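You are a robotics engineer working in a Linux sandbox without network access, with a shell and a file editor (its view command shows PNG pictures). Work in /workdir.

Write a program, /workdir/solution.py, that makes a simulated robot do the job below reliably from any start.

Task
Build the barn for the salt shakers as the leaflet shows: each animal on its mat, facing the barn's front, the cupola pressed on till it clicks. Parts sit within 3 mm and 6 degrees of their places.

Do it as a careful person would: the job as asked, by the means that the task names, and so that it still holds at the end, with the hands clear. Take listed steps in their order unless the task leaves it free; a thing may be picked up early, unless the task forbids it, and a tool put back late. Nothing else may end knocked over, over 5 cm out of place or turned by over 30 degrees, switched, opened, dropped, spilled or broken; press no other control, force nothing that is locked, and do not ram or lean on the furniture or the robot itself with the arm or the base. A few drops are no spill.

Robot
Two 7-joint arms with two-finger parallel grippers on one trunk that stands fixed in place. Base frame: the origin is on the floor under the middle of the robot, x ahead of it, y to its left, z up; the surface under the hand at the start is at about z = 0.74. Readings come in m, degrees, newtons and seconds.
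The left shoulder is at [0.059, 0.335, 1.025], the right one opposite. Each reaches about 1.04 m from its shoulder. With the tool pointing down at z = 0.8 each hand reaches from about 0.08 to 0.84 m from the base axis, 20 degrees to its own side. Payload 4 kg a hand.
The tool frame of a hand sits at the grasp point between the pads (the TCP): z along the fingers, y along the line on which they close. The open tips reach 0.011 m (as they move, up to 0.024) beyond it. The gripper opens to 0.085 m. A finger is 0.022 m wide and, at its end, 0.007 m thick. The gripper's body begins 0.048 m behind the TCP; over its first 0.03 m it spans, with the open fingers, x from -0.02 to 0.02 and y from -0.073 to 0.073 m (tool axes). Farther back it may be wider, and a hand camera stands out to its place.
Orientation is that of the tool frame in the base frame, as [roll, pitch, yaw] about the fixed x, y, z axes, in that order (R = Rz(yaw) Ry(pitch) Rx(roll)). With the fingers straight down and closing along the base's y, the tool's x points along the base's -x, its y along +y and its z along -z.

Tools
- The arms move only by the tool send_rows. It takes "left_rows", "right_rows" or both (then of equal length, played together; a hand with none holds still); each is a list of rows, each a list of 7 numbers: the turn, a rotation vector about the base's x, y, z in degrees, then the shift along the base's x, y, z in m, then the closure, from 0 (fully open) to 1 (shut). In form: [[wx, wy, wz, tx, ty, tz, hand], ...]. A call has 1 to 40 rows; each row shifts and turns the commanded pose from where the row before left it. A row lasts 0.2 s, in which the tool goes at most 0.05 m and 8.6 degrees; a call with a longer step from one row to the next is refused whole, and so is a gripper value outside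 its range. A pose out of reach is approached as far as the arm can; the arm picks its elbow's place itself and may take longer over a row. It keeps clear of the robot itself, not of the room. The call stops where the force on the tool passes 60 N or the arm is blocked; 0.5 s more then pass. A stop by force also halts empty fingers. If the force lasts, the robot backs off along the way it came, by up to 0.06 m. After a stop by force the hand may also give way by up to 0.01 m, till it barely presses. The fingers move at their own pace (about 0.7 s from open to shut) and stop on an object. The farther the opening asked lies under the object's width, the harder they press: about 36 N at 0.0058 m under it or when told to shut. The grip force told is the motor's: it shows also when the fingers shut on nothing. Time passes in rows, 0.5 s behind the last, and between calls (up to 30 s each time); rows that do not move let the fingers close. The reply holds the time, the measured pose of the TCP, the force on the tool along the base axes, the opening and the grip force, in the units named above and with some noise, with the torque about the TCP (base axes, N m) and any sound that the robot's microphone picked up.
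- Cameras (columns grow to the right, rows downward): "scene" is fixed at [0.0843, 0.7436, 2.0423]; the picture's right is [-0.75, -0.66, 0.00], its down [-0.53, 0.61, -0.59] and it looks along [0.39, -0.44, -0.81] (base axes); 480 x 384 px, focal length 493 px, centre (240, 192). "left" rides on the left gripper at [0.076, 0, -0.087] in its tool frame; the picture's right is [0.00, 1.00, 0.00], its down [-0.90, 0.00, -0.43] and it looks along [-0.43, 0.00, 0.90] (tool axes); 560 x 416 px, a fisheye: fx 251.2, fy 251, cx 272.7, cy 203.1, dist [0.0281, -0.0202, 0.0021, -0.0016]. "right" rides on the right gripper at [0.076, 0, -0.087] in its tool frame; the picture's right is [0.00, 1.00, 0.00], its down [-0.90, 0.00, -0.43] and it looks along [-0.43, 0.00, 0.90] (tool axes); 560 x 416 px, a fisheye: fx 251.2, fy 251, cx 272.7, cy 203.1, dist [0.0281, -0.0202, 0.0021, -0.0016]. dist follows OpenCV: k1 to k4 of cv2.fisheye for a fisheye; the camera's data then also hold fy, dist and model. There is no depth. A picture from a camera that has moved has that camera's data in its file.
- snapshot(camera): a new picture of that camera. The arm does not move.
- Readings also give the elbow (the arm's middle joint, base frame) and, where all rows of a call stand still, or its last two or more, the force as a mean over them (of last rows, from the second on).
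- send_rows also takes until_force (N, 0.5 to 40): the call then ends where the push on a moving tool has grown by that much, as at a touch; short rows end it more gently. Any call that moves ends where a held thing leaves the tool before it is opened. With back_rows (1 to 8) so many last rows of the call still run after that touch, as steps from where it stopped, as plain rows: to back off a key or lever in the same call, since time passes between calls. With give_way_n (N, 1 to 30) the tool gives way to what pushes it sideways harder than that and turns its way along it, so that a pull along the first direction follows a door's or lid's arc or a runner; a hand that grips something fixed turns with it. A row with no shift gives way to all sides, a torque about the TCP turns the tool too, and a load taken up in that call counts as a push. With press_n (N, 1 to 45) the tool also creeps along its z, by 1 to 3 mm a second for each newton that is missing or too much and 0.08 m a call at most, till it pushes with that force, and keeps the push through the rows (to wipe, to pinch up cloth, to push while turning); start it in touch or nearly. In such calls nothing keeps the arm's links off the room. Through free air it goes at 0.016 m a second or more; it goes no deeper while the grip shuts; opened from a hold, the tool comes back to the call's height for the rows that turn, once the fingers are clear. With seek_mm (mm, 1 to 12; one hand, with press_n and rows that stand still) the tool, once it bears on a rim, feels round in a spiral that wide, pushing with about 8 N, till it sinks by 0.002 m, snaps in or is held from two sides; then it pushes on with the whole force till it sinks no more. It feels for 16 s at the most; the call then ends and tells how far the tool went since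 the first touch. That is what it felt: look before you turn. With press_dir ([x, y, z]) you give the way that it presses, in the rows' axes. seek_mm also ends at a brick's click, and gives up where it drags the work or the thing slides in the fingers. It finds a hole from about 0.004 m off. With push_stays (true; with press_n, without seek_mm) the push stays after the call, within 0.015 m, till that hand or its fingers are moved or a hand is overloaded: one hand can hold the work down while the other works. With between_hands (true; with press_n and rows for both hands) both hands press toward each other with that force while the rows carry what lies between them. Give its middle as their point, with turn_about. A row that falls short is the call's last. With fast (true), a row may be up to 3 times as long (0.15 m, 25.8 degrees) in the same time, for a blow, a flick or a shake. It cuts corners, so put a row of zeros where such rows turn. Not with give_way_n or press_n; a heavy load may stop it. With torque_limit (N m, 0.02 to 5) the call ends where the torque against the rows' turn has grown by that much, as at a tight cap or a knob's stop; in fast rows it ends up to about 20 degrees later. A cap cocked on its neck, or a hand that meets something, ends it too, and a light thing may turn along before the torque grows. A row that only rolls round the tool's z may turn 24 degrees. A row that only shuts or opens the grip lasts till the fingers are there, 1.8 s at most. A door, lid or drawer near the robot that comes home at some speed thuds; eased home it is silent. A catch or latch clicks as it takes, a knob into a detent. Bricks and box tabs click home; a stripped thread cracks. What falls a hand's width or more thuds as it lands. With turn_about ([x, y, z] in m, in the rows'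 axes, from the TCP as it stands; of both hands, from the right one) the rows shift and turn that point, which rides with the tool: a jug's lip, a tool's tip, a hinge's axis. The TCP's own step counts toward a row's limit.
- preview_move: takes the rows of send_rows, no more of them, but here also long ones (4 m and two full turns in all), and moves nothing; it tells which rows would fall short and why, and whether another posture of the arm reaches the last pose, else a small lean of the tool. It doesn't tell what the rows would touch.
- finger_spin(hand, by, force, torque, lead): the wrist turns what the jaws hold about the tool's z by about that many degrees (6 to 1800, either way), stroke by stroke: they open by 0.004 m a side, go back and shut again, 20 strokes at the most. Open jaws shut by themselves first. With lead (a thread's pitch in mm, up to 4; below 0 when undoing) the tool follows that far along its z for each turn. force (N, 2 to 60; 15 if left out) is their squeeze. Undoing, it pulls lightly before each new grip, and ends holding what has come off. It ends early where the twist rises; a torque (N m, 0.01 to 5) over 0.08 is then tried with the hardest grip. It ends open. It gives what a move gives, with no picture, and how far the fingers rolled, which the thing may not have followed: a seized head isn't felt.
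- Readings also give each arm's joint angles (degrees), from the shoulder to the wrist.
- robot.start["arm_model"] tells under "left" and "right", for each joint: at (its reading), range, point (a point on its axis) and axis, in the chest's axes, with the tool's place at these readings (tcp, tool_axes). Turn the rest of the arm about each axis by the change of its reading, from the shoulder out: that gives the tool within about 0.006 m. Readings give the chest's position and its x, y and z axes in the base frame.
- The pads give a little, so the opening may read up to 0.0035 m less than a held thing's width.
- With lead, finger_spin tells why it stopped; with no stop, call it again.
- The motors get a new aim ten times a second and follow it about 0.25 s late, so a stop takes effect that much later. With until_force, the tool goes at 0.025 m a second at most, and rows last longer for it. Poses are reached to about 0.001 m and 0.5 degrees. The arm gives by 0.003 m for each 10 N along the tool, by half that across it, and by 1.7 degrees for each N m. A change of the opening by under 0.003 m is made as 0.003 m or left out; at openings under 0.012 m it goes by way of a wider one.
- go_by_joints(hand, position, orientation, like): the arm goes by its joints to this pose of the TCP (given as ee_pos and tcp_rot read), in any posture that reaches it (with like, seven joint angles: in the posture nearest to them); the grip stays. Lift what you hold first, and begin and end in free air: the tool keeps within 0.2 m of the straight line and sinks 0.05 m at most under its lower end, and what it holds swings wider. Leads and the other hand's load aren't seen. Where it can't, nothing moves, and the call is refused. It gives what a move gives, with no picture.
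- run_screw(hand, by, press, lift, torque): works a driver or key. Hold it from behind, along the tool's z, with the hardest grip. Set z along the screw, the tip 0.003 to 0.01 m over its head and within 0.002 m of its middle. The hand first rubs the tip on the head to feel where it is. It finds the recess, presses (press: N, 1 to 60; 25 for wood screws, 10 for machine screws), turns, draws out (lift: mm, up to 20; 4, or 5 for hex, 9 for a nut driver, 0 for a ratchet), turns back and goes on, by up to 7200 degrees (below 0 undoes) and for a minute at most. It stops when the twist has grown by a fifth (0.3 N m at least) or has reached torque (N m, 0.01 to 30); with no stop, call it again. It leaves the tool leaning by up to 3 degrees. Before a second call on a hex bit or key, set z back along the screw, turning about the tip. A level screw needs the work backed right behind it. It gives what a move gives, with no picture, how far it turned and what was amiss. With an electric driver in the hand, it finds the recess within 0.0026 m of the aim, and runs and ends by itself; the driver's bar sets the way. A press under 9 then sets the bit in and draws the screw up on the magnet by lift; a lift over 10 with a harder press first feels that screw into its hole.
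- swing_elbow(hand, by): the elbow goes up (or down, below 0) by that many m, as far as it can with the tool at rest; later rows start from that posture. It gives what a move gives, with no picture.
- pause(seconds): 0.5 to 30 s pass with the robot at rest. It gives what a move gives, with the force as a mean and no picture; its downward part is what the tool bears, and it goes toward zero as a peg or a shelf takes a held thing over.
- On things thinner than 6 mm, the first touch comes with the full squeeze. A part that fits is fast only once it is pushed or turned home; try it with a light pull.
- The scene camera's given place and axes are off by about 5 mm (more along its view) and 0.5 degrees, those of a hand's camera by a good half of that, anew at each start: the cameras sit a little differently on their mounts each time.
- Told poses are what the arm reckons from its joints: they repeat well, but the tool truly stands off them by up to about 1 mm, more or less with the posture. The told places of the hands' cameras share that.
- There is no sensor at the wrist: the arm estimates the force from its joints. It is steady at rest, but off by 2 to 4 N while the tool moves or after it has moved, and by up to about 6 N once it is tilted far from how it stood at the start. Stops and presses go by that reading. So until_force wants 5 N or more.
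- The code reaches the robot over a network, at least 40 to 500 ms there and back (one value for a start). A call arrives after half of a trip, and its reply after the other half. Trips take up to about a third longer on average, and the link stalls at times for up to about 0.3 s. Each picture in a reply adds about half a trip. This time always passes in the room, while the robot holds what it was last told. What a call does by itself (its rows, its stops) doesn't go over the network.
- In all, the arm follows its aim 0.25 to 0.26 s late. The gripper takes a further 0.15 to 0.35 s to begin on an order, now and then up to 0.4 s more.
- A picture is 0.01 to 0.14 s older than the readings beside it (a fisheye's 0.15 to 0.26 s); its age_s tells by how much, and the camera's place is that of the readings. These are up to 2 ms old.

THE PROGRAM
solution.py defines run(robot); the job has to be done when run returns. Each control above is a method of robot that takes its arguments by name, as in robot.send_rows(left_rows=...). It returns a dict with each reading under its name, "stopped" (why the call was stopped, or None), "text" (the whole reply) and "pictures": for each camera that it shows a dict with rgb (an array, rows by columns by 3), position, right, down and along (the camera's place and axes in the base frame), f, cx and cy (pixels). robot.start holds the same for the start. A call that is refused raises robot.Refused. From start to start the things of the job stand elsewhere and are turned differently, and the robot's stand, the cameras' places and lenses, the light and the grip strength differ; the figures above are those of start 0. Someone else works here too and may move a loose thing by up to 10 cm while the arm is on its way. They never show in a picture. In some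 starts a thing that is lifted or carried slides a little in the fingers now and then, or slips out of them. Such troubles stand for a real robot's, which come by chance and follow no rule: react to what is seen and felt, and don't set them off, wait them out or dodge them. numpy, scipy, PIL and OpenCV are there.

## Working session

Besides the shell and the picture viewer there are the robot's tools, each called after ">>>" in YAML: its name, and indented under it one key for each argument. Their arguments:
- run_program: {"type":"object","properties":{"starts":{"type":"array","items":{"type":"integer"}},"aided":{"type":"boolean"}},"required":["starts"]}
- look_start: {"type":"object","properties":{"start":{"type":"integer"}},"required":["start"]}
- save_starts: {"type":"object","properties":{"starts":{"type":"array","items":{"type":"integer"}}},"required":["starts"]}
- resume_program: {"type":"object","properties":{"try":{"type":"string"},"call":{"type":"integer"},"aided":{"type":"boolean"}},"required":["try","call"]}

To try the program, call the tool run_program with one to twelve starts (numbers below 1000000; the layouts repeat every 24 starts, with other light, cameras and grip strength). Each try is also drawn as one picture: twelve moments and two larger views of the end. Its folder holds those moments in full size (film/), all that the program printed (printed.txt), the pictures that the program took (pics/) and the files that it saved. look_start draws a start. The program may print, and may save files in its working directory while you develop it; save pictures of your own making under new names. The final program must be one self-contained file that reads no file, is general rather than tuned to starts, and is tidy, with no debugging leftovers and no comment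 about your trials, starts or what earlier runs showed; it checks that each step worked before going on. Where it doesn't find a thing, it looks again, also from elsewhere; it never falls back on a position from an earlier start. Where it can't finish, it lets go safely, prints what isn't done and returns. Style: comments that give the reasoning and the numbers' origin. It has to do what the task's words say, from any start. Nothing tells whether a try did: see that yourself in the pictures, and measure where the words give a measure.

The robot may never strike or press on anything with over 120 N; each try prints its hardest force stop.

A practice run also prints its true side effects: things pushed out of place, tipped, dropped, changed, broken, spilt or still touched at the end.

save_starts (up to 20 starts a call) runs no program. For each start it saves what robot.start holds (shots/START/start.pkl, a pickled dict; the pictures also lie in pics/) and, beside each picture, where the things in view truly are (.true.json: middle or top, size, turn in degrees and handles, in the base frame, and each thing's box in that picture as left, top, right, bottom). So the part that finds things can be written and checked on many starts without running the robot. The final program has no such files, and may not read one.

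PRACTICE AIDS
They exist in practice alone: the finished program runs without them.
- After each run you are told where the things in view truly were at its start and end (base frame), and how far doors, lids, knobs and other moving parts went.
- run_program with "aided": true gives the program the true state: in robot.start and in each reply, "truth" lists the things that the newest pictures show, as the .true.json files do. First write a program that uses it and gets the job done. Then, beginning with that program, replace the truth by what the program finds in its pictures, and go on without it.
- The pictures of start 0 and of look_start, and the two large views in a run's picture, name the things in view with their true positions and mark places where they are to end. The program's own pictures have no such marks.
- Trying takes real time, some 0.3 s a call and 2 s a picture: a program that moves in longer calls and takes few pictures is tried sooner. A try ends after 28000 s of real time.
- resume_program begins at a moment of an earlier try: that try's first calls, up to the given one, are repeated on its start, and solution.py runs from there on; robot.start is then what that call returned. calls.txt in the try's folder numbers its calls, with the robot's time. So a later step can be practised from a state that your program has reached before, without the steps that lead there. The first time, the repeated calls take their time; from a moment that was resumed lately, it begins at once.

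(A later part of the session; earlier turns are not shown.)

>>> run_program:
  starts: [68,69,70,71,72,73,74,75,76,77,78,79]
  aided: true

```text
start 68: the program ran to its end; ended at 5370 s after 1500 calls; force stops 0; side effects: sb cupola on the floor; picture: runs/023_start68/film.png
truly, at the start (base frame, m): barn base middle [0.703, -0.052, 0.75], turned -1.0 degrees; back wall middle [0.66, 0.273, 0.796], turned -99.0 degrees; end wall middle [0.571, 0.344, 0.8], turned -99.0 degrees; end wall middle [0.553, 0.235, 0.8], turned -99.0 degrees; stall divider middle [0.521, 0.352, 0.776], turned -99.0 degrees; stall divider middle [0.503, 0.243, 0.776], turned -99.0 degrees; stall gate middle [0.479, 0.402, 0.765], turned -99.0 degrees; stall gate middle [0.463, 0.306, 0.765], turned -99.0 degrees; stall gate middle [0.447, 0.209, 0.765], turned -99.0 degrees; barn gable middle [0.611, 0.281, 0.805], turned -99.0 degrees; loft rail middle [0.414, 0.314, 0.762], turned -99.0 degrees; loft floor middle [0.554, -0.293, 0.76], turned -98.0 degrees; barn roof middle [0.779, -0.387, 0.819], turned -67.0 degrees; weather vane middle [0.734, 0.085, 0.745], turned -42.0 degrees; farm cow shaker middle [0.504, -0.008, 0.77], turned -94.0 degrees; farm pig shaker middle [0.464, 0.093, 0.759], turned -77.0 degrees
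truly, at the end (base frame, m): barn base middle [0.47, -0.025, 0.75], turned -110.0 degrees; back wall middle [0.514, -0.041, 0.8], turned -110.0 degrees; end wall middle [0.516, 0.091, 0.804], turned 161.0 degrees; end wall middle [0.433, -0.144, 0.804], turned 161.0 degrees; stall divider middle [0.488, 0.013, 0.78], turned -20.0 degrees; stall divider middle [0.46, -0.066, 0.78], turned 161.0 degrees; stall gate middle [0.461, 0.067, 0.769], turned -110.0 degrees; stall gate middle [0.432, -0.012, 0.769], turned -110.0 degrees; stall gate middle [0.405, -0.089, 0.769], turned -110.0 degrees; barn gable middle [0.51, -0.04, 0.911], turned -110.0 degrees; loft rail middle [0.438, -0.013, 0.868], turned -110.0 degrees; loft floor middle [0.474, -0.027, 0.87], turned 70.0 degrees; barn roof middle [0.474, -0.027, 0.931], turned -109.0 degrees; weather vane middle [0.734, 0.085, 0.745], turned -42.0 degrees; farm pig shaker middle [0.47, -0.024, 0.779], turned -110.0 degrees; farm rabbit shaker middle [0.445, -0.105, 0.796], turned -109.0 degrees
Setback with the base: the pig does not go down into its place.
Setback with the base: the pig does not go down into its place.
Setback with the base: the pig does not go down into its place.
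Setback with the base: the pig does not go down into its place.
Setback with the back wall: the back wall has slipped out of the fingers.
Setback with the rabbit: the rabbit has slipped out of the fingers.
Setback with the right divider: the right divider has slipped out of the fingers.
Setback with the loft: the loft let the fingers close to 0 mm, not to 10.
Setback with the cupola: the cupola has slipped out of the fingers.
Setback with the cupola: the cupola is nowhere to be seen.
Setback with the cupola: the cupola is nowhere to be seen.
Setback with the cupola: the cupola is nowhere to be seen.
Setback with the cupola: the cupola is nowhere to be seen.
Setback with the cupola: the cupola is nowhere to be seen.
Setback with the cupola: the cupola is nowhere to be seen.
Setback with the cupola: the cupola is not where it was.
Setback with the cupola: the cupola is not where it was.
Setback with the cupola: the cupola let the fingers close to 0 mm, not to 32.
Setback with the cupola: the cupola let the fingers close to 0 mm, not to 32.
Setback with the cupola: the cupola let the fingers close to 0 mm, not to 32.
Setback with the cupola: the cupola is not where it was.
Setback with the cupola: the cupola let the fingers close to 0 mm, not to 32.
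Setback with the cupola: the cupola let the fingers close to 0 mm, not to 32.
Setback with the cupola: the cupola let the fingers close to 0 mm, not to 32.
Setback with the cupola: the cupola let the fingers close to 0 mm, not to 32.
Setback with the cupola: the cupola is not where it was.
Setback with the cupola: the cupola let the fingers close to 0 mm, not to 32.
Setback with the cupola: the cupola let the fingers close to 0 mm, not to 32.
Not done: the cupola, the vane, the cupola's click.
calls 1500 t 5370 cpu 5806

start 69: the program ran to its end; ended at 3579 s after 780 calls; force stops 0; side effects: none; picture: runs/023_start69/film.png
truly, at the start (base frame, m): barn base middle [0.621, -0.02, 0.75], turned -13.0 degrees; back wall middle [0.554, 0.332, 0.796], turned -92.0 degrees; end wall middle [0.456, 0.39, 0.8], turned -92.0 degrees; end wall middle [0.453, 0.28, 0.8], turned -92.0 degrees; stall divider middle [0.406, 0.391, 0.776], turned -92.0 degrees; stall divider middle [0.403, 0.281, 0.776], turned -92.0 degrees; stall gate middle [0.357, 0.436, 0.765], turned -92.0 degrees; stall gate middle [0.354, 0.338, 0.765], turned -92.0 degrees; stall gate middle [0.352, 0.24, 0.765], turned -92.0 degrees; barn gable middle [0.504, 0.334, 0.805], turned -92.0 degrees; loft rail middle [0.304, 0.339, 0.762], turned -92.0 degrees; loft floor middle [0.451, -0.39, 0.76], turned -91.0 degrees; barn roof middle [0.644, -0.357, 0.819], turned 81.0 degrees; weather vane middle [0.321, 0.028, 0.745], turned 72.0 degrees; farm cow shaker middle [0.443, 0.153, 0.77], turned -34.0 degrees; farm pig shaker middle [0.394, 0.074, 0.759], turned 7.0 degrees
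truly, at the end (base frame, m): barn base middle [0.549, -0.025, 0.75], turned -90.0 degrees; back wall middle [0.596, -0.025, 0.8], turned -90.0 degrees; end wall middle [0.555, 0.1, 0.804], turned 180.0 degrees; end wall middle [0.554, -0.149, 0.804], turned 179.0 degrees; stall divider middle [0.406, 0.391, 0.776], turned -92.0 degrees; stall divider middle [0.403, 0.281, 0.776], turned -92.0 degrees; stall gate middle [0.357, 0.436, 0.765], turned -92.0 degrees; stall gate middle [0.355, 0.338, 0.765], turned -92.0 degrees; stall gate middle [0.352, 0.24, 0.765], turned -92.0 degrees; barn gable middle [0.504, 0.334, 0.805], turned -92.0 degrees; loft rail middle [0.305, 0.339, 0.762], turned -92.0 degrees; loft floor middle [0.451, -0.39, 0.76], turned -91.0 degrees; barn roof middle [0.644, -0.357, 0.819], turned 81.0 degrees; weather vane middle [0.321, 0.028, 0.745], turned 72.0 degrees; farm cow shaker middle [0.549, 0.06, 0.79], turned -90.0 degrees; farm pig shaker middle [0.271, 0.046, 0.753], turned 75.0 degrees
Setback with the base: the fingers did not get down beside the base.
Setback with the pig: the pig has slipped out of the fingers.
Setback with the pig: the pig is nowhere to be seen.
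Setback with the pig: the pig is nowhere to be seen.
Setback with the pig: the pig is nowhere to be seen.
Setback with the pig: the pig is nowhere to be seen.
Setback with the pig: the pig is nowhere to be seen.
Setback with the pig: the pig is nowhere to be seen.
Setback with the pig: the pig is nowhere to be seen.
Setback with the pig: the pig is not where it was.
Setback with the pig: the pig is not where it was.
Setback with the pig: the pig is not where it was.
Setback with the pig: the pig is nowhere to be seen.
Setback with the pig: the pig is nowhere to be seen.
Setback with the pig: the pig is nowhere to be seen.
Setback with the pig: the pig is nowhere to be seen.
Setback with the pig: the pig is nowhere to be seen.
Setback with the pig: the pig is nowhere to be seen.
Setback with the pig: the pig is nowhere to be seen.
Setback with the pig: the pig is nowhere to be seen.
Setback with the pig: the pig is nowhere to be seen.
Not done: the pig, the rabbit, the right divider, the left divider, the right gate, the middle gate, the left gate, the loft, the gable, the hen, the owl, the rail, the roof, the cupola, the vane, the cupola's click.
calls 780 t 3579 cpu 4239

start 70: the program ran to its end; ended at 1640 s after 612 calls; force stops 0; side effects: none; picture: runs/023_start70/film.png
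truly, at the start (base frame, m): barn base middle [0.572, -0.08, 0.75], turned -97.0 degrees; back wall middle [0.65, 0.245, 0.796], turned -90.0 degrees; end wall middle [0.55, 0.3, 0.8], turned -90.0 degrees; end wall middle [0.55, 0.19, 0.8], turned -90.0 degrees; stall divider middle [0.5, 0.3, 0.776], turned -90.0 degrees; stall divider middle [0.5, 0.19, 0.776], turned -90.0 degrees; stall gate middle [0.45, 0.343, 0.765], turned -90.0 degrees; stall gate middle [0.45, 0.245, 0.765], turned -90.0 degrees; stall gate middle [0.45, 0.147, 0.765], turned -90.0 degrees; barn gable middle [0.6, 0.245, 0.805], turned -90.0 degrees; loft rail middle [0.4, 0.245, 0.762], turned -90.0 degrees; loft floor middle [0.543, -0.423, 0.76], turned -68.0 degrees; barn roof middle [0.85, -0.192, 0.819], turned 122.0 degrees; weather vane middle [0.485, 0.454, 0.745], turned 81.0 degrees; farm cow shaker middle [0.387, -0.099, 0.77], turned -76.0 degrees; farm pig shaker middle [0.428, 0.042, 0.759], turned 0.0 degrees
truly, at the end (base frame, m): barn base middle [0.572, -0.08, 0.75], turned -97.0 degrees; back wall middle [0.619, -0.086, 0.8], turned -96.0 degrees; end wall middle [0.592, 0.043, 0.804], turned -7.0 degrees; end wall middle [0.564, -0.204, 0.804], turned 173.0 degrees; stall divider middle [0.582, -0.039, 0.78], turned -7.0 degrees; stall divider middle [0.572, -0.122, 0.78], turned 173.0 degrees; stall gate middle [0.543, 0.007, 0.769], turned -97.0 degrees; stall gate middle [0.533, -0.075, 0.769], turned -97.0 degrees; stall gate middle [0.524, -0.158, 0.769], turned -96.0 degrees; barn gable middle [0.616, -0.085, 0.911], turned -97.0 degrees; loft rail middle [0.54, -0.075, 0.878], turned 83.0 degrees; loft floor middle [0.578, -0.08, 0.87], turned -97.0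 degrees; barn roof middle [0.578, -0.08, 0.931], turned 83.0 degrees; weather vane middle [0.579, -0.081, 1.044], turned -97.0 degrees; farm cow shaker middle [0.582, 0.002, 0.79], turned -97.0 degrees; farm pig shaker middle [0.572, -0.079, 0.779], turned -96.0 degrees
Setback with the back wall: the back wall has slipped out of the fingers.
Setback with the left end wall: the left end wall has slipped out of the fingers.
Setback with the right gate: the right gate has slipped out of the fingers.
Setback with the middle gate: the middle gate has swung so far in the fingers that they would knock something.
Setback with the middle gate: the middle gate has swung so far in the fingers that they would knock something.
Setback with the middle gate: the middle gate has swung so far in the fingers that they would knock something.
Setback with the middle gate: the middle gate has swung so far in the fingers that they would knock something.
Setback with the hen: the hen let the fingers close to 0 mm, not to 16.
Setback with the rail: the rail has slipped out of the fingers.
The barn is built.
calls 612 t 1640 cpu 358

start 71: the program ran to its end; ended at 1650 s after 594 calls; force stops 0; side effects: none; picture: runs/023_start71/film.png
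truly, at the start (base frame, m): barn base middle [0.839, -0.134, 0.75], turned 180.0 degrees; back wall middle [0.71, 0.212, 0.796], turned -96.0 degrees; end wall middle [0.617, 0.278, 0.8], turned -96.0 degrees; end wall middle [0.605, 0.169, 0.8], turned -96.0 degrees; stall divider middle [0.567, 0.283, 0.776], turned -96.0 degrees; stall divider middle [0.555, 0.174, 0.776], turned -96.0 degrees; stall gate middle [0.522, 0.331, 0.765], turned -96.0 degrees; stall gate middle [0.511, 0.234, 0.765], turned -96.0 degrees; stall gate middle [0.501, 0.137, 0.765], turned -96.0 degrees; barn gable middle [0.66, 0.218, 0.805], turned -96.0 degrees; loft rail middle [0.462, 0.239, 0.762], turned -96.0 degrees; loft floor middle [0.601, -0.443, 0.76], turned -84.0 degrees; barn roof middle [0.892, -0.408, 0.819], turned 122.0 degrees; weather vane middle [0.61, -0.109, 0.745], turned 99.0 degrees; farm cow shaker middle [0.48, -0.065, 0.77], turned -171.0 degrees; farm pig shaker middle [0.568, -0.026, 0.759], turned 59.0 degrees
truly, at the end (base frame, m): barn base middle [0.59, -0.099, 0.75], turned -90.0 degrees; back wall middle [0.636, -0.099, 0.8], turned -89.0 degrees; end wall middle [0.594, 0.026, 0.804], turned -180.0 degrees; end wall middle [0.596, -0.223, 0.804], turned -179.0 degrees; stall divider middle [0.595, -0.058, 0.78], turned 0.0 degrees; stall divider middle [0.595, -0.14, 0.78], turned 1.0 degrees; stall gate middle [0.55, -0.016, 0.769], turned -90.0 degrees; stall gate middle [0.55, -0.099, 0.769], turned -90.0 degrees; stall gate middle [0.551, -0.182, 0.769], turned -89.0 degrees; loft rail middle [0.557, -0.1, 0.868], turned -90.0 degrees; loft floor middle [0.595, -0.099, 0.87], turned -89.0 degrees; barn roof middle [0.595, -0.099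, 0.931], turned 91.0 degrees; weather vane middle [0.595, -0.1, 1.044], turned -90.0 degrees; cupola middle [0.595, -0.099, 1.019], turned 167.0 degrees
Setback with the base: the hen is not where it was.
Setback with the gable: the gable has slipped out of the fingers.
Setback with the gable: the base is not where it was.
Setback with the cupola: the cupola has slipped out of the fingers.
The barn is built.
calls 594 t 1650 cpu 253

start 72: the program ran to its end; ended at 977 s after 304 calls; force stops 0; side effects: none; picture: runs/023_start72/film.png
truly, at the start (base frame, m): barn base middle [0.679, -0.002, 0.75], turned 152.0 degrees; back wall middle [0.674, 0.39, 0.796], turned -86.0 degrees; end wall middle [0.571, 0.437, 0.8], turned -86.0 degrees; end wall middle [0.579, 0.327, 0.8], turned -86.0 degrees; stall divider middle [0.521, 0.433, 0.776], turned -86.0 degrees; stall divider middle [0.529, 0.324, 0.776], turned -86.0 degrees; stall gate middle [0.468, 0.472, 0.765], turned -86.0 degrees; stall gate middle [0.475, 0.375, 0.765], turned -86.0 degrees; stall gate middle [0.483, 0.277, 0.765], turned -86.0 degrees; barn gable middle [0.625, 0.386, 0.805], turned -86.0 degrees; loft rail middle [0.425, 0.371, 0.762], turned -86.0 degrees; loft floor middle [0.532, -0.29, 0.76], turned 83.0 degrees; barn roof middle [0.811, -0.313, 0.819], turned 100.0 degrees; weather vane middle [0.679, 0.168, 0.745], turned -178.0 degrees; farm cow shaker middle [0.539, 0.167, 0.77], turned -115.0 degrees; farm pig shaker middle [0.463, 0.053, 0.759], turned -105.0 degrees
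truly, at the end (base frame, m): barn base middle [0.59, 0.036, 0.75], turned -80.0 degrees; back wall middle [0.636, 0.045, 0.8], turned -80.0 degrees; end wall middle [0.57, 0.437, 0.8], turned -86.0 degrees; end wall middle [0.512, 0.046, 0.761], turned -19.0 degrees; stall divider middle [0.521, 0.433, 0.776], turned -86.0 degrees; stall divider middle [0.529, 0.324, 0.776], turned -86.0 degrees; stall gate middle [0.467, 0.472, 0.765], turned -86.0 degrees; stall gate middle [0.475, 0.375, 0.765], turned -86.0 degrees; stall gate middle [0.482, 0.277, 0.765], turned -86.0 degrees; barn gable middle [0.625, 0.386, 0.805], turned -86.0 degrees; loft rail middle [0.425, 0.371, 0.762], turned -86.0 degrees; loft floor middle [0.532, -0.29, 0.76], turned 83.0 degrees; barn roof middle [0.811, -0.313, 0.819], turned 100.0 degrees; weather vane middle [0.749, 0.157, 0.745], turned 100.0 degrees; farm cow shaker middle [0.429, 0.153, 0.77], turned -79.0 degrees; farm pig shaker middle [0.458, 0.054, 0.759], turned -104.0 degrees
Setback with the right end wall: the right end wall has slipped out of the fingers.
Setback with the right end wall: the right end wall has no grasp that takes it to its place.
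Setback with the right end wall: the right end wall has no grasp that takes it to its place.
Setback with the right end wall: the right end wall has no grasp that takes it to its place.
Setback with the right end wall: the right end wall has no grasp that takes it to its place.
Setback with the right end wall: the right end wall has no grasp that takes it to its place.
Setback with the right end wall: the right end wall has no grasp that takes it to its place.
Setback with the right end wall: the right end wall has no grasp that takes it to its place.
Setback with the right end wall: the right end wall has no grasp that takes it to its place.
Setback with the right end wall: the right end wall has no grasp that takes it to its place.
Setback with the right end wall: the right end wall has no grasp that takes it to its place.
Setback with the right end wall: the right end wall has no grasp that takes it to its place.
Setback with the right end wall: the right end wall has no grasp that takes it to its place.
Setback with the right end wall: the right end wall has no grasp that takes it to its place.
Setback with the right end wall: the right end wall has no grasp that takes it to its place.
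Setback with the right end wall: the right end wall has no grasp that takes it to its place.
Setback with the right end wall: the right end wall has no grasp that takes it to its place.
Setback with the right end wall: the right end wall has no grasp that takes it to its place.
Setback with the right end wall: the right end wall has no grasp that takes it to its place.
Setback with the right end wall: the right end wall has no grasp that takes it to its place.
Not done: the right end wall, the left end wall, the cow, the pig, the rabbit, the right divider, the left divider, the right gate, the middle gate, the left gate, the loft, the gable, the hen, the owl, the rail, the roof, the cupola, the vane, the cupola's click.
calls 304 t 977 cpu 268

start 73: the program ran to its end; ended at 3709 s after 694 calls; force stops 0; side effects: none; picture: runs/023_start73/film.png
truly, at the start (base frame, m): barn base middle [0.812, 0.0, 0.75], turned -22.0 degrees; back wall middle [0.76, 0.336, 0.796], turned -84.0 degrees; end wall middle [0.655, 0.38, 0.8], turned -84.0 degrees; end wall middle [0.667, 0.27, 0.8], turned -84.0 degrees; stall divider middle [0.605, 0.374, 0.776], turned -84.0 degrees; stall divider middle [0.617, 0.265, 0.776], turned -84.0 degrees; stall gate middle [0.551, 0.411, 0.765], turned -84.0 degrees; stall gate middle [0.562, 0.314, 0.765], turned -84.0 degrees; stall gate middle [0.573, 0.216, 0.765], turned -84.0 degrees; barn gable middle [0.711, 0.33, 0.805], turned -84.0 degrees; loft rail middle [0.512, 0.308, 0.762], turned -84.0 degrees; loft floor middle [0.642, -0.285, 0.76], turned -92.0 degrees; barn roof middle [0.866, -0.293, 0.819], turned 73.0 degrees; weather vane middle [0.441, 0.187, 0.745], turned 92.0 degrees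; farm cow shaker middle [0.603, 0.065, 0.77], turned 90.0 degrees; farm pig shaker middle [0.505, 0.047, 0.759], turned -114.0 degrees
truly, at the end (base frame, m): barn base middle [0.812, 0.0, 0.75], turned -22.0 degrees; back wall middle [0.76, 0.336, 0.796], turned -84.0 degrees; end wall middle [0.655, 0.38, 0.8], turned -84.0 degrees; end wall middle [0.667, 0.27, 0.8], turned -84.0 degrees; stall divider middle [0.605, 0.374, 0.776], turned -84.0 degrees; stall divider middle [0.617, 0.265, 0.776], turned -84.0 degrees; stall gate middle [0.551, 0.411, 0.765], turned -84.0 degrees; stall gate middle [0.562, 0.314, 0.765], turned -84.0 degrees; stall gate middle [0.573, 0.216, 0.765], turned -84.0 degrees; barn gable middle [0.711, 0.33, 0.805], turned -84.0 degrees; loft rail middle [0.512, 0.308, 0.762], turned -84.0 degrees; loft floor middle [0.642, -0.285, 0.76], turned -93.0 degrees; barn roof middle [0.866, -0.293, 0.819], turned 73.0 degrees; weather vane middle [0.441, 0.187, 0.745], turned 92.0 degrees; farm cow shaker middle [0.567, -0.145, 0.753], turned 129.0 degrees; farm pig shaker middle [0.505, 0.047, 0.759], turned -114.0 degrees
Setback with the base: the cow has slipped out of the fingers.
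Setback with the base: the cow is nowhere to be seen.
Setback with the base: the cow is nowhere to be seen.
Setback with the base: the cow is nowhere to be seen.
Setback with the base: the cow is nowhere to be seen.
Setback with the base: the cow is nowhere to be seen.
Setback with the base: the cow is nowhere to be seen.
Setback with the base: the cow is nowhere to be seen.
Setback with the base: the cow is nowhere to be seen.
Setback with the base: the cow is nowhere to be seen.
Setback with the base: the cow is nowhere to be seen.
Setback with the base: the cow is nowhere to be seen.
Setback with the base: the cow is nowhere to be seen.
Setback with the base: the cow is nowhere to be seen.
Setback with the base: the cow is nowhere to be seen.
Setback with the base: the cow is nowhere to be seen.
Setback with the base: the cow is nowhere to be seen.
Setback with the base: the cow is nowhere to be seen.
Setback with the base: the cow is nowhere to be seen.
Setback with the base: the cow is nowhere to be seen.
Not done: the back wall, the right end wall, the left end wall, the cow, the pig, the rabbit, the right divider, the left divider, the right gate, the middle gate, the left gate, the loft, the gable, the hen, the owl, the rail, the roof, the cupola, the vane, the cupola's click.
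calls 694 t 3709 cpu 4193

start 74: the program ran to its end; ended at 4941 s after 1267 calls; force stops 0; side effects: none; picture: runs/023_start74/film.png
truly, at the start (base frame, m): barn base middle [0.797, -0.108, 0.75], turned -37.0 degrees; back wall middle [0.677, 0.271, 0.796], turned -91.0 degrees; end wall middle [0.578, 0.328, 0.8], turned -91.0 degrees; end wall middle [0.575, 0.218, 0.8], turned -91.0 degrees; stall divider middle [0.528, 0.329, 0.776], turned -91.0 degrees; stall divider middle [0.525, 0.219, 0.776], turned -91.0 degrees; stall gate middle [0.479, 0.373, 0.765], turned -91.0 degrees; stall gate middle [0.477, 0.275, 0.765], turned -91.0 degrees; stall gate middle [0.474, 0.177, 0.765], turned -91.0 degrees; barn gable middle [0.627, 0.272, 0.805], turned -91.0 degrees; loft rail middle [0.427, 0.277, 0.762], turned -91.0 degrees; loft floor middle [0.551, -0.373, 0.76], turned -91.0 degrees; barn roof middle [0.843, -0.346, 0.819], turned 161.0 degrees; farm cow shaker middle [0.514, -0.091, 0.77], turned 156.0 degrees; farm pig shaker middle [0.521, -0.011, 0.759], turned -59.0 degrees; farm rabbit shaker middle [0.432, -0.37, 0.776], turned -49.0 degrees
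truly, at the end (base frame, m): barn base middle [0.588, -0.04, 0.75], turned -90.0 degrees; back wall middle [0.634, -0.04, 0.8], turned -90.0 degrees; end wall middle [0.593, 0.076, 0.805], turned 0.0 degrees; end wall middle [0.593, -0.173, 0.805], turned -180.0 degrees; stall divider middle [0.592, 0.001, 0.78], turned -180.0 degrees; stall divider middle [0.592, -0.082, 0.78], turned 180.0 degrees; stall gate middle [0.549, 0.043, 0.769], turned -90.0 degrees; stall gate middle [0.548, -0.04, 0.769], turned -90.0 degrees; stall gate middle [0.548, -0.124, 0.769], turned 90.0 degrees; barn gable middle [0.627, 0.27, 0.805], turned -91.0 degrees; loft rail middle [0.427, 0.276, 0.762], turned -91.0 degrees; loft floor middle [0.593, -0.057, 0.87], turned -90.0 degrees; barn roof middle [0.843, -0.346, 0.819], turned 161.0 degrees; farm pig shaker middle [0.589, -0.04, 0.779], turned -90.0 degrees; farm hen shaker middle [0.423, -0.246, 0.771], turned 10.0 degrees; farm owl shaker middle [0.478, -0.171, 0.774], turned -10.0 degrees
Setback with the base: the base has slipped out of the fingers.
Setback with the left end wall: the left end wall has slipped out of the fingers.
Setback with the right gate: the right gate has slipped out of the fingers.
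Setback with the gable: the gable has slipped out of the fingers.
Setback with the gable: the base is not where it was.
Setback with the gable: there is no clear way for the left hand.
Setback with the gable: there is no clear way for the left hand.
Setback with the gable: there is no clear way for the left hand.
Setback with the gable: the gable had to be put down.
Setback with the right divider: the right divider has no grasp that takes it to its place.
Setback with the right divider: the right divider is not where it was.
Setback with the right divider: the right divider is not where it was.
Setback with the right divider: the right divider let the fingers close to 0 mm, not to 8.
Setback with the right divider: the right divider is not where it was.
Setback with the right divider: the right divider is not where it was.
Setback with the right divider: the right divider has no grasp that takes it to its place.
Setback with the right divider: the right divider has no grasp that takes it to its place.
Setback with the right divider: the right divider has no grasp that takes it to its place.
Setback with the right divider: the right divider has no grasp that takes it to its place.
Setback with the right divider: the right divider has no grasp that takes it to its place.
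Setback with the right divider: the right divider has no grasp that takes it to its place.
Setback with the right divider: the right divider has no grasp that takes it to its place.
Setback with the right divider: the right divider has no grasp that takes it to its place.
Setback with the right divider: the right divider has no grasp that takes it to its place.
Setback with the right divider: the right divider has no grasp that takes it to its place.
Setback with the right divider: the right divider has no grasp that takes it to its place.
Setback with the right divider: the right divider has no grasp that takes it to its place.
Setback with the right divider: the right divider has no grasp that takes it to its place.
Setback with the right divider: the right divider has no grasp that takes it to its place.
Not done: the right divider, the gable, the hen, the owl, the rail, the roof, the cupola, the vane, the cupola's click.
calls 1267 t 4941 cpu 4763

start 75: the program ran to its end; ended at 1451 s after 544 calls; force stops 0; side effects: none; picture: runs/023_start75/film.png
truly, at the start (base frame, m): barn base middle [0.761, -0.014, 0.75], turned 40.0 degrees; back wall middle [0.696, 0.396, 0.796], turned -89.0 degrees; end wall middle [0.595, 0.45, 0.8], turned -89.0 degrees; end wall middle [0.597, 0.34, 0.8], turned -89.0 degrees; stall divider middle [0.545, 0.449, 0.776], turned -89.0 degrees; stall divider middle [0.547, 0.339, 0.776], turned -89.0 degrees; stall gate middle [0.495, 0.492, 0.765], turned -89.0 degrees; stall gate middle [0.496, 0.394, 0.765], turned -89.0 degrees; stall gate middle [0.497, 0.296, 0.765], turned -89.0 degrees; barn gable middle [0.646, 0.395, 0.805], turned -89.0 degrees; loft rail middle [0.446, 0.393, 0.762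], turned -89.0 degrees; loft floor middle [0.49, -0.29, 0.76], turned -90.0 degrees; barn roof middle [0.78, -0.328, 0.819], turned -82.0 degrees; weather vane middle [0.542, 0.218, 0.745], turned 91.0 degrees; farm cow shaker middle [0.553, 0.072, 0.77], turned -48.0 degrees; farm pig shaker middle [0.356, 0.061, 0.759], turned 72.0 degrees
truly, at the end (base frame, m): barn base middle [0.585, 0.034, 0.75], turned -90.0 degrees; back wall middle [0.632, 0.034, 0.8], turned -90.0 degrees; end wall middle [0.59, -0.091, 0.804], turned 180.0 degrees; stall divider middle [0.591, 0.075, 0.78], turned 180.0 degrees; stall divider middle [0.59, -0.008, 0.78], turned 180.0 degrees; stall gate middle [0.547, 0.118, 0.769], turned -91.0 degrees; stall gate middle [0.546, 0.034, 0.769], turned -90.0 degrees; stall gate middle [0.546, -0.049, 0.769], turned -90.0 degrees; loft rail middle [0.554, 0.033, 0.868], turned -90.0 degrees; loft floor middle [0.591, 0.034, 0.87], turned 90.0 degrees; barn roof middle [0.591, 0.033, 0.931], turned -90.0 degrees; weather vane middle [0.591, 0.033, 1.044], turned -90.0 degrees; cupola middle [0.591, 0.033, 1.019], turned -129.0 degrees; parts holder middle [0.57, 0.395, 0.748], turned -89.0 degrees
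Setback with the vane: the base is not where it was.
The barn is built.
calls 544 t 1451 cpu 314

start 76: the program ran to its end; ended at 2058 s after 756 calls; force stops 0; side effects: none; picture: runs/023_start76/film.png
truly, at the start (base frame, m): barn base middle [0.872, -0.087, 0.75], turned 127.0 degrees; back wall middle [0.714, 0.297, 0.796], turned -78.0 degrees; end wall middle [0.604, 0.329, 0.8], turned -78.0 degrees; end wall middle [0.628, 0.222, 0.8], turned -78.0 degrees; stall divider middle [0.555, 0.319, 0.776], turned -78.0 degrees; stall divider middle [0.579, 0.211, 0.776], turned -78.0 degrees; stall gate middle [0.497, 0.35, 0.765], turned -78.0 degrees; stall gate middle [0.518, 0.254, 0.765], turned -78.0 degrees; stall gate middle [0.539, 0.159, 0.765], turned -78.0 degrees; barn gable middle [0.665, 0.286, 0.805], turned -78.0 degrees; loft rail middle [0.469, 0.244, 0.762], turned -78.0 degrees; loft floor middle [0.631, -0.381, 0.76], turned -97.0 degrees; barn roof middle [0.82, -0.408, 0.819], turned -77.0 degrees; weather vane middle [0.616, -0.151, 0.745], turned -103.0 degrees; farm cow shaker middle [0.591, 0.041, 0.77], turned -113.0 degrees; farm pig shaker middle [0.47, -0.052, 0.759], turned 43.0 degrees
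truly, at the end (base frame, m): barn base middle [0.591, -0.055, 0.75], turned -80.0 degrees; back wall middle [0.637, -0.047, 0.8], turned -80.0 degrees; end wall middle [0.574, 0.069, 0.804], turned 10.0 degrees; end wall middle [0.617, -0.176, 0.804], turned -170.0 degrees; stall divider middle [0.589, -0.013, 0.78], turned -171.0 degrees; stall divider middle [0.603, -0.095, 0.78], turned 10.0 degrees; stall gate middle [0.538, 0.021, 0.769], turned -80.0 degrees; stall gate middle [0.552, -0.061, 0.769], turned -80.0 degrees; stall gate middle [0.567, -0.143, 0.769], turned -80.0 degrees; loft rail middle [0.559, -0.061, 0.868], turned -80.0 degrees; loft floor middle [0.596, -0.054, 0.87], turned -80.0 degrees; barn roof middle [0.596, -0.054, 0.931], turned -80.0 degrees; weather vane middle [0.597, -0.055, 1.044], turned -80.0 degrees; farm pig shaker middle [0.592, -0.055, 0.779], turned -80.0 degrees; farm rabbit shaker middle [0.607, -0.135, 0.796], turned -80.0 degrees; cupola middle [0.596, -0.054, 1.019], turned 139.0 degrees
Setback with the base: the owl is not where it was.
Setback with the base: drop failed.
Setback with the base: the base has slipped out of the fingers.
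Setback with the left gate: the left gate has swung so far in the fingers that they would knock something.
Setback with the left gate: the left gate has swung so far in the fingers that they would knock something.
Setback with the left gate: the left gate has swung so far in the fingers that they would knock something.
Setback with the left gate: the left gate has swung so far in the fingers that they would knock something.
Setback with the gable: the gable has slipped out of the fingers.
Setback with the gable: there is no clear way for the left hand.
Setback with the gable: there is no clear way for the left hand.
Setback with the gable: there is no clear way for the left hand.
Setback with the gable: there is no clear way for the left hand.
Setback with the gable: the gable had to be put down.
Setback with the gable: the gable let the fingers close to 0 mm, not to 30.
Setback with the vane: the vane has shifted in the fingers.
The barn is built.
calls 756 t 2058 cpu 305

start 77: the program ran to its end; ended at 2256 s after 792 calls; force stops 0; side effects: none; picture: runs/023_start77/film.png
truly, at the start (base frame, m): barn base middle [0.848, 0.023, 0.75], turned 34.0 degrees; back wall middle [0.744, 0.342, 0.796], turned -85.0 degrees; end wall middle [0.639, 0.388, 0.8], turned -85.0 degrees; end wall middle [0.649, 0.279, 0.8], turned -85.0 degrees; stall divider middle [0.59, 0.384, 0.776], turned -85.0 degrees; stall divider middle [0.599, 0.274, 0.776], turned -85.0 degrees; stall gate middle [0.536, 0.422, 0.765], turned -85.0 degrees; stall gate middle [0.545, 0.324, 0.765], turned -85.0 degrees; stall gate middle [0.553, 0.227, 0.765], turned -85.0 degrees; barn gable middle [0.694, 0.338, 0.805], turned -85.0 degrees; loft rail middle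 [0.495, 0.32, 0.762], turned -85.0 degrees; loft floor middle [0.608, -0.249, 0.76], turned -88.0 degrees; barn roof middle [0.786, -0.312, 0.819], turned 60.0 degrees; weather vane middle [0.569, 0.525, 0.745], turned -28.0 degrees; farm cow shaker middle [0.61, -0.012, 0.77], turned -94.0 degrees; farm pig shaker middle [0.506, 0.013, 0.759], turned -133.0 degrees
truly, at the end (base frame, m): barn base middle [0.464, -0.005, 0.75], turned -102.0 degrees; back wall middle [0.51, -0.015, 0.8], turned -102.0 degrees; end wall middle [0.495, 0.115, 0.804], turned -12.0 degrees; end wall middle [0.445, -0.128, 0.804], turned -12.0 degrees; stall divider middle [0.478, 0.034, 0.78], turned 168.0 degrees; stall gate middle [0.442, 0.084, 0.769], turned -101.0 degrees; stall gate middle [0.41, -0.079, 0.769], turned -102.0 degrees; barn gable middle [0.727, 0.349, 0.804], turned -82.0 degrees; loft rail middle [0.51, 0.319, 0.762], turned -82.0 degrees; loft floor middle [0.47, -0.007, 0.87], turned -102.0 degrees; barn roof middle [0.786, -0.312, 0.819], turned 60.0 degrees; weather vane middle [0.569, 0.525, 0.745], turned -28.0 degrees; farm hen shaker middle [0.597, -0.483, 0.771], turned -11.0 degrees; farm owl shaker middle [0.621, 0.047, 0.774], turned -99.0 degrees; cupola middle [0.493, -0.505, 0.756], turned -170.0 degrees
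Setback with the left end wall: the left end wall has slipped out of the fingers.
Setback with the cow: the rack is not where it was.
Setback with the cow: the left gate is not where it was.
Setback with the middle gate: the base is not where it was.
Setback with the loft: the loft has slipped out of the fingers.
Setback with the gable: the gable let the fingers close to 0 mm, not to 6.
Setback with the gable: the gable has no grasp that takes it to its place.
Setback with the gable: the gable has no grasp that takes it to its place.
Setback with the gable: the gable has no grasp that takes it to its place.
Setback with the gable: the gable has no grasp that takes it to its place.
Setback with the gable: the gable has no grasp that takes it to its place.
Setback with the gable: the gable has no grasp that takes it to its place.
Setback with the gable: the gable has no grasp that takes it to its place.
Setback with the gable: the gable has no grasp that takes it to its place.
Setback with the gable: the gable has no grasp that takes it to its place.
Setback with the gable: the gable has no grasp that takes it to its place.
Setback with the gable: the gable has no grasp that takes it to its place.
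Setback with the gable: the gable has no grasp that takes it to its place.
Setback with the gable: the gable has no grasp that takes it to its place.
Setback with the gable: the gable has no grasp that takes it to its place.
Setback with the gable: the gable has no grasp that takes it to its place.
Setback with the gable: the gable has no grasp that takes it to its place.
Setback with the gable: the gable has no grasp that takes it to its place.
Setback with the gable: the gable has no grasp that takes it to its place.
Setback with the gable: the gable has no grasp that takes it to its place.
Not done: the gable, the hen, the owl, the rail, the roof, the cupola, the vane, the cupola's click.
calls 792 t 2256 cpu 453

start 78: the program ran to its end; ended at 1480 s after 560 calls; force stops 0; side effects: none; picture: runs/023_start78/film.png
truly, at the start (base frame, m): barn base middle [0.702, -0.037, 0.75], turned 178.0 degrees; back wall middle [0.746, 0.286, 0.796], turned -92.0 degrees; end wall middle [0.648, 0.345, 0.8], turned -92.0 degrees; end wall middle [0.644, 0.235, 0.8], turned -92.0 degrees; stall divider middle [0.598, 0.346, 0.776], turned -92.0 degrees; stall divider middle [0.594, 0.236, 0.776], turned -92.0 degrees; stall gate middle [0.549, 0.391, 0.765], turned -92.0 degrees; stall gate middle [0.546, 0.293, 0.765], turned -92.0 degrees; stall gate middle [0.543, 0.195, 0.765], turned -92.0 degrees; barn gable middle [0.696, 0.288, 0.805], turned -92.0 degrees; loft rail middle [0.496, 0.294, 0.762], turned -92.0 degrees; loft floor middle [0.597, -0.376, 0.76], turned -98.0 degrees; barn roof middle [0.874, -0.262, 0.819], turned 100.0 degrees; weather vane middle [0.531, -0.185, 0.745], turned 161.0 degrees; farm cow shaker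 middle [0.492, -0.008, 0.77], turned -89.0 degrees; farm pig shaker middle [0.416, -0.011, 0.759], turned -128.0 degrees
truly, at the end (base frame, m): barn base middle [0.611, -0.042, 0.75], turned -90.0 degrees; back wall middle [0.658, -0.042, 0.8], turned -90.0 degrees; end wall middle [0.616, 0.083, 0.804], turned -180.0 degrees; end wall middle [0.616, -0.167, 0.804], turned 0.0 degrees; stall divider middle [0.616, 0.0, 0.78], turned 0.0 degrees; stall divider middle [0.616, -0.083, 0.78], turned 0.0 degrees; stall gate middle [0.572, 0.042, 0.769], turned -90.0 degrees; stall gate middle [0.572, -0.042, 0.769], turned -90.0 degrees; stall gate middle [0.571, -0.125, 0.769], turned -90.0 degrees; loft rail middle [0.579, -0.042, 0.868], turned -90.0 degrees; loft floor middle [0.617, -0.042, 0.87], turned -90.0 degrees; barn roof middle [0.616, -0.042, 0.931], turned 90.0 degrees; weather vane middle [0.617, -0.043, 1.044], turned -90.0 degrees; farm pig shaker middle [0.611, -0.043, 0.779], turned -91.0 degrees; farm rabbit shaker middle [0.614, -0.126, 0.796], turned -90.0 degrees; farm hen shaker middle [0.614, -0.001, 0.893], turned -91.0 degrees
Setback with the right end wall: the right end wall has slipped out of the fingers.
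Setback with the gable: the gable has slipped out of the fingers.
Setback with the owl: the base is not where it was.
Setback with the vane: the vane has shifted in the fingers.
The barn is built.
calls 560 t 1480 cpu 266

start 79: the program ran to its end; ended at 3815 s after 938 calls; force stops 0; side effects: none; picture: runs/023_start79/film.png
truly, at the start (base frame, m): barn base middle [0.717, 0.027, 0.75], turned 96.0 degrees; back wall middle [0.718, 0.345, 0.796], turned -91.0 degrees; end wall middle [0.619, 0.401, 0.8], turned -91.0 degrees; end wall middle [0.617, 0.291, 0.8], turned -91.0 degrees; stall divider middle [0.569, 0.402, 0.776], turned -91.0 degrees; stall divider middle [0.567, 0.292, 0.776], turned -91.0 degrees; stall gate middle [0.52, 0.446, 0.765], turned -91.0 degrees; stall gate middle [0.518, 0.348, 0.765], turned -91.0 degrees; stall gate middle [0.517, 0.25, 0.765], turned -91.0 degrees; barn gable middle [0.668, 0.346, 0.805], turned -91.0 degrees; loft rail middle [0.468, 0.349, 0.762], turned -91.0 degrees; loft floor middle [0.57, -0.294, 0.76], turned 93.0 degrees; barn roof middle [0.717, -0.29, 0.819], turned 86.0 degrees; weather vane middle [0.418, 0.165, 0.745], turned -170.0 degrees; farm cow shaker middle [0.445, 0.024, 0.77], turned -85.0 degrees; farm pig shaker middle [0.556, 0.133, 0.759], turned -89.0 degrees
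truly, at the end (base frame, m): barn base middle [0.57, 0.034, 0.75], turned -90.0 degrees; back wall middle [0.617, 0.034, 0.8], turned -90.0 degrees; end wall middle [0.575, -0.091, 0.804], turned 0.0 degrees; barn gable middle [0.67, 0.346, 0.805], turned -91.0 degrees; loft floor middle [0.57, -0.294, 0.76], turned 93.0 degrees; barn roof middle [0.717, -0.29, 0.819], turned 86.0 degrees; weather vane middle [0.418, 0.165, 0.745], turned -170.0 degrees; farm pig shaker middle [0.571, 0.035, 0.779], turned -90.0 degrees; farm hen shaker middle [0.464, -0.142, 0.771], turned -71.0 degrees; farm owl shaker middle [0.466, -0.047, 0.774], turned -86.0 degrees; cupola middle [0.391, -0.249, 0.756], turned -14.0 degrees; parts holder middle [0.595, 0.347, 0.748], turned -91.0 degrees
Setback with the right divider: the right divider has slipped out of the fingers.
Setback with the right divider: the right divider is nowhere to be seen.
Setback with the right divider: the right divider let the fingers close to 0 mm, not to 8.
Setback with the right divider: the right divider is not where it was.
Setback with the right divider: the right divider let the fingers close to 0 mm, not to 8.
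Setback with the right divider: the right divider let the fingers close to 0 mm, not to 8.
Setback with the right divider: the right divider let the fingers close to 0 mm, not to 8.
Setback with the right divider: the right divider is not where it was.
Setback with the right divider: the right divider let the fingers close to 0 mm, not to 8.
Setback with the right divider: the right divider is nowhere to be seen.
Setback with the right divider: the right gate has something in the fingers' way.
Setback with the right divider: the right divider let the fingers close to 0 mm, not to 8.
Setback with the right divider: the right divider is not where it was.
Setback with the right divider: the right divider let the fingers close to 0 mm, not to 8.
Setback with the right divider: the right divider let the fingers close to 0 mm, not to 8.
Setback with the right divider: the right divider is not where it was.
Setback with the right divider: the right divider let the fingers close to 0 mm, not to 8.
Setback with the right divider: the right divider let the fingers close to 0 mm, not to 8.
Setback with the right divider: the right divider let the fingers close to 0 mm, not to 8.
Setback with the right divider: the right divider let the fingers close to 0 mm, not to 8.
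Not done: the right divider, the left divider, the right gate, the middle gate, the left gate, the loft, the gable, the hen, the owl, the rail, the roof, the cupola, the vane, the cupola's click.
calls 938 t 3815 cpu 3273
```

```bash
cd /workdir; ls; tail -20 v/r1.txt; wc -l src/*.py; ps aux | grep python | head
```

```text
build.py
dev
e.py
mont.py
pics
runs
shots
solution.py
src
src_020
src_022
src_r1
src_v1
start0
t.py
t2.py
v
133 13 OK base [570.   5. 760. -90.] moves 21 shoves 0 cpu 70s [(3.3, 'vane*')]
134 14 OK base [570. -40. 760. -80.] moves 22 shoves 0 cpu 87s [(3.6, 'vane*')]
135 15 OK base [556. -56. 760. -98.] moves 20 shoves 0 cpu 93s [(4.1, 'vane*')]
136 16 OK base [610.  50. 760. -80.] moves 21 shoves 0 cpu 69s [(3.9, 'vane*')]
137 17 OK base [ 630.  -85.  760. -100.] moves 20 shoves 0 cpu 61s [(3.6, 'vane*')]
138 18 OK base [ 650. -100.  760.  -90.] moves 20 shoves 0 cpu 48s [(4.3, 'vane*')]
139 19 OK base [ 570.  -10.  760. -100.] moves 23 shoves 0 cpu 101s [(3.1, 'vane*')]
140 20 OK base [ 510.  -40.  760. -120.] moves 23 shoves 0 cpu 66s [(3.0, 'vane*')]
141 21 OK base [570.   5. 760. -90.] moves 20 shoves 0 cpu 85s [(4.1, 'vane*')]
142 22 OK base [ 533.  -98.  760. -100.] moves 19 shoves 0 cpu 75s []
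143 23 OK base [ 590. -100.  760. -100.] moves 23 shoves 0 cpu 94s [(3.2, 'vane*')]
144 0 OK base [590.   5. 760. -90.] moves 21 shoves 0 cpu 52s [(4.5, 'vane*')]
145 1 FAIL vane: the vane has no grasp that takes it to its place base [ 530.  -10.  760. -100.] moves 22 shoves 1 cpu 93s []
146 2 OK base [610. -55. 760. -80.] moves 21 shoves 0 cpu 51s [(4.0, 'vane*')]
147 3 OK base [570.  50. 760. -90.] moves 22 shoves 0 cpu 43s [(3.8, 'vane*')]
148 4 OK base [490. -55. 760. -60.] moves 21 shoves 0 cpu 46s [(2.8, 'vane*'), (7.8, 'base')]
149 5 OK base [ 470.  -10.  760. -110.] moves 24 shoves 0 cpu 69s []
150 6 OK base [610. -25. 760. -90.] moves 20 shoves 0 cpu 48s [(4.3, 'vane*')]
151 7 OK base [570.   5. 760. -90.] moves 22 shoves 0 cpu 37s [(3.4, 'vane*')]
152 8 OK base [550.  50. 760. -90.] moves 20 shoves 0 cpu 55s [(3.4, 'vane*')]
   259 src/a_geometry.py
   220 src/b_shapes.py
   248 src/c_vision.py
   129 src/d_search.py
   245 src/e_arm.py
   302 src/f_grasps.py
   277 src/g_scene.py
   505 src/h_handling.py
   323 src/i_task.py
  2508 total
agent    10715  0.0  0.0   4320  2676 ?        S    07:29   0:00 grep python
```

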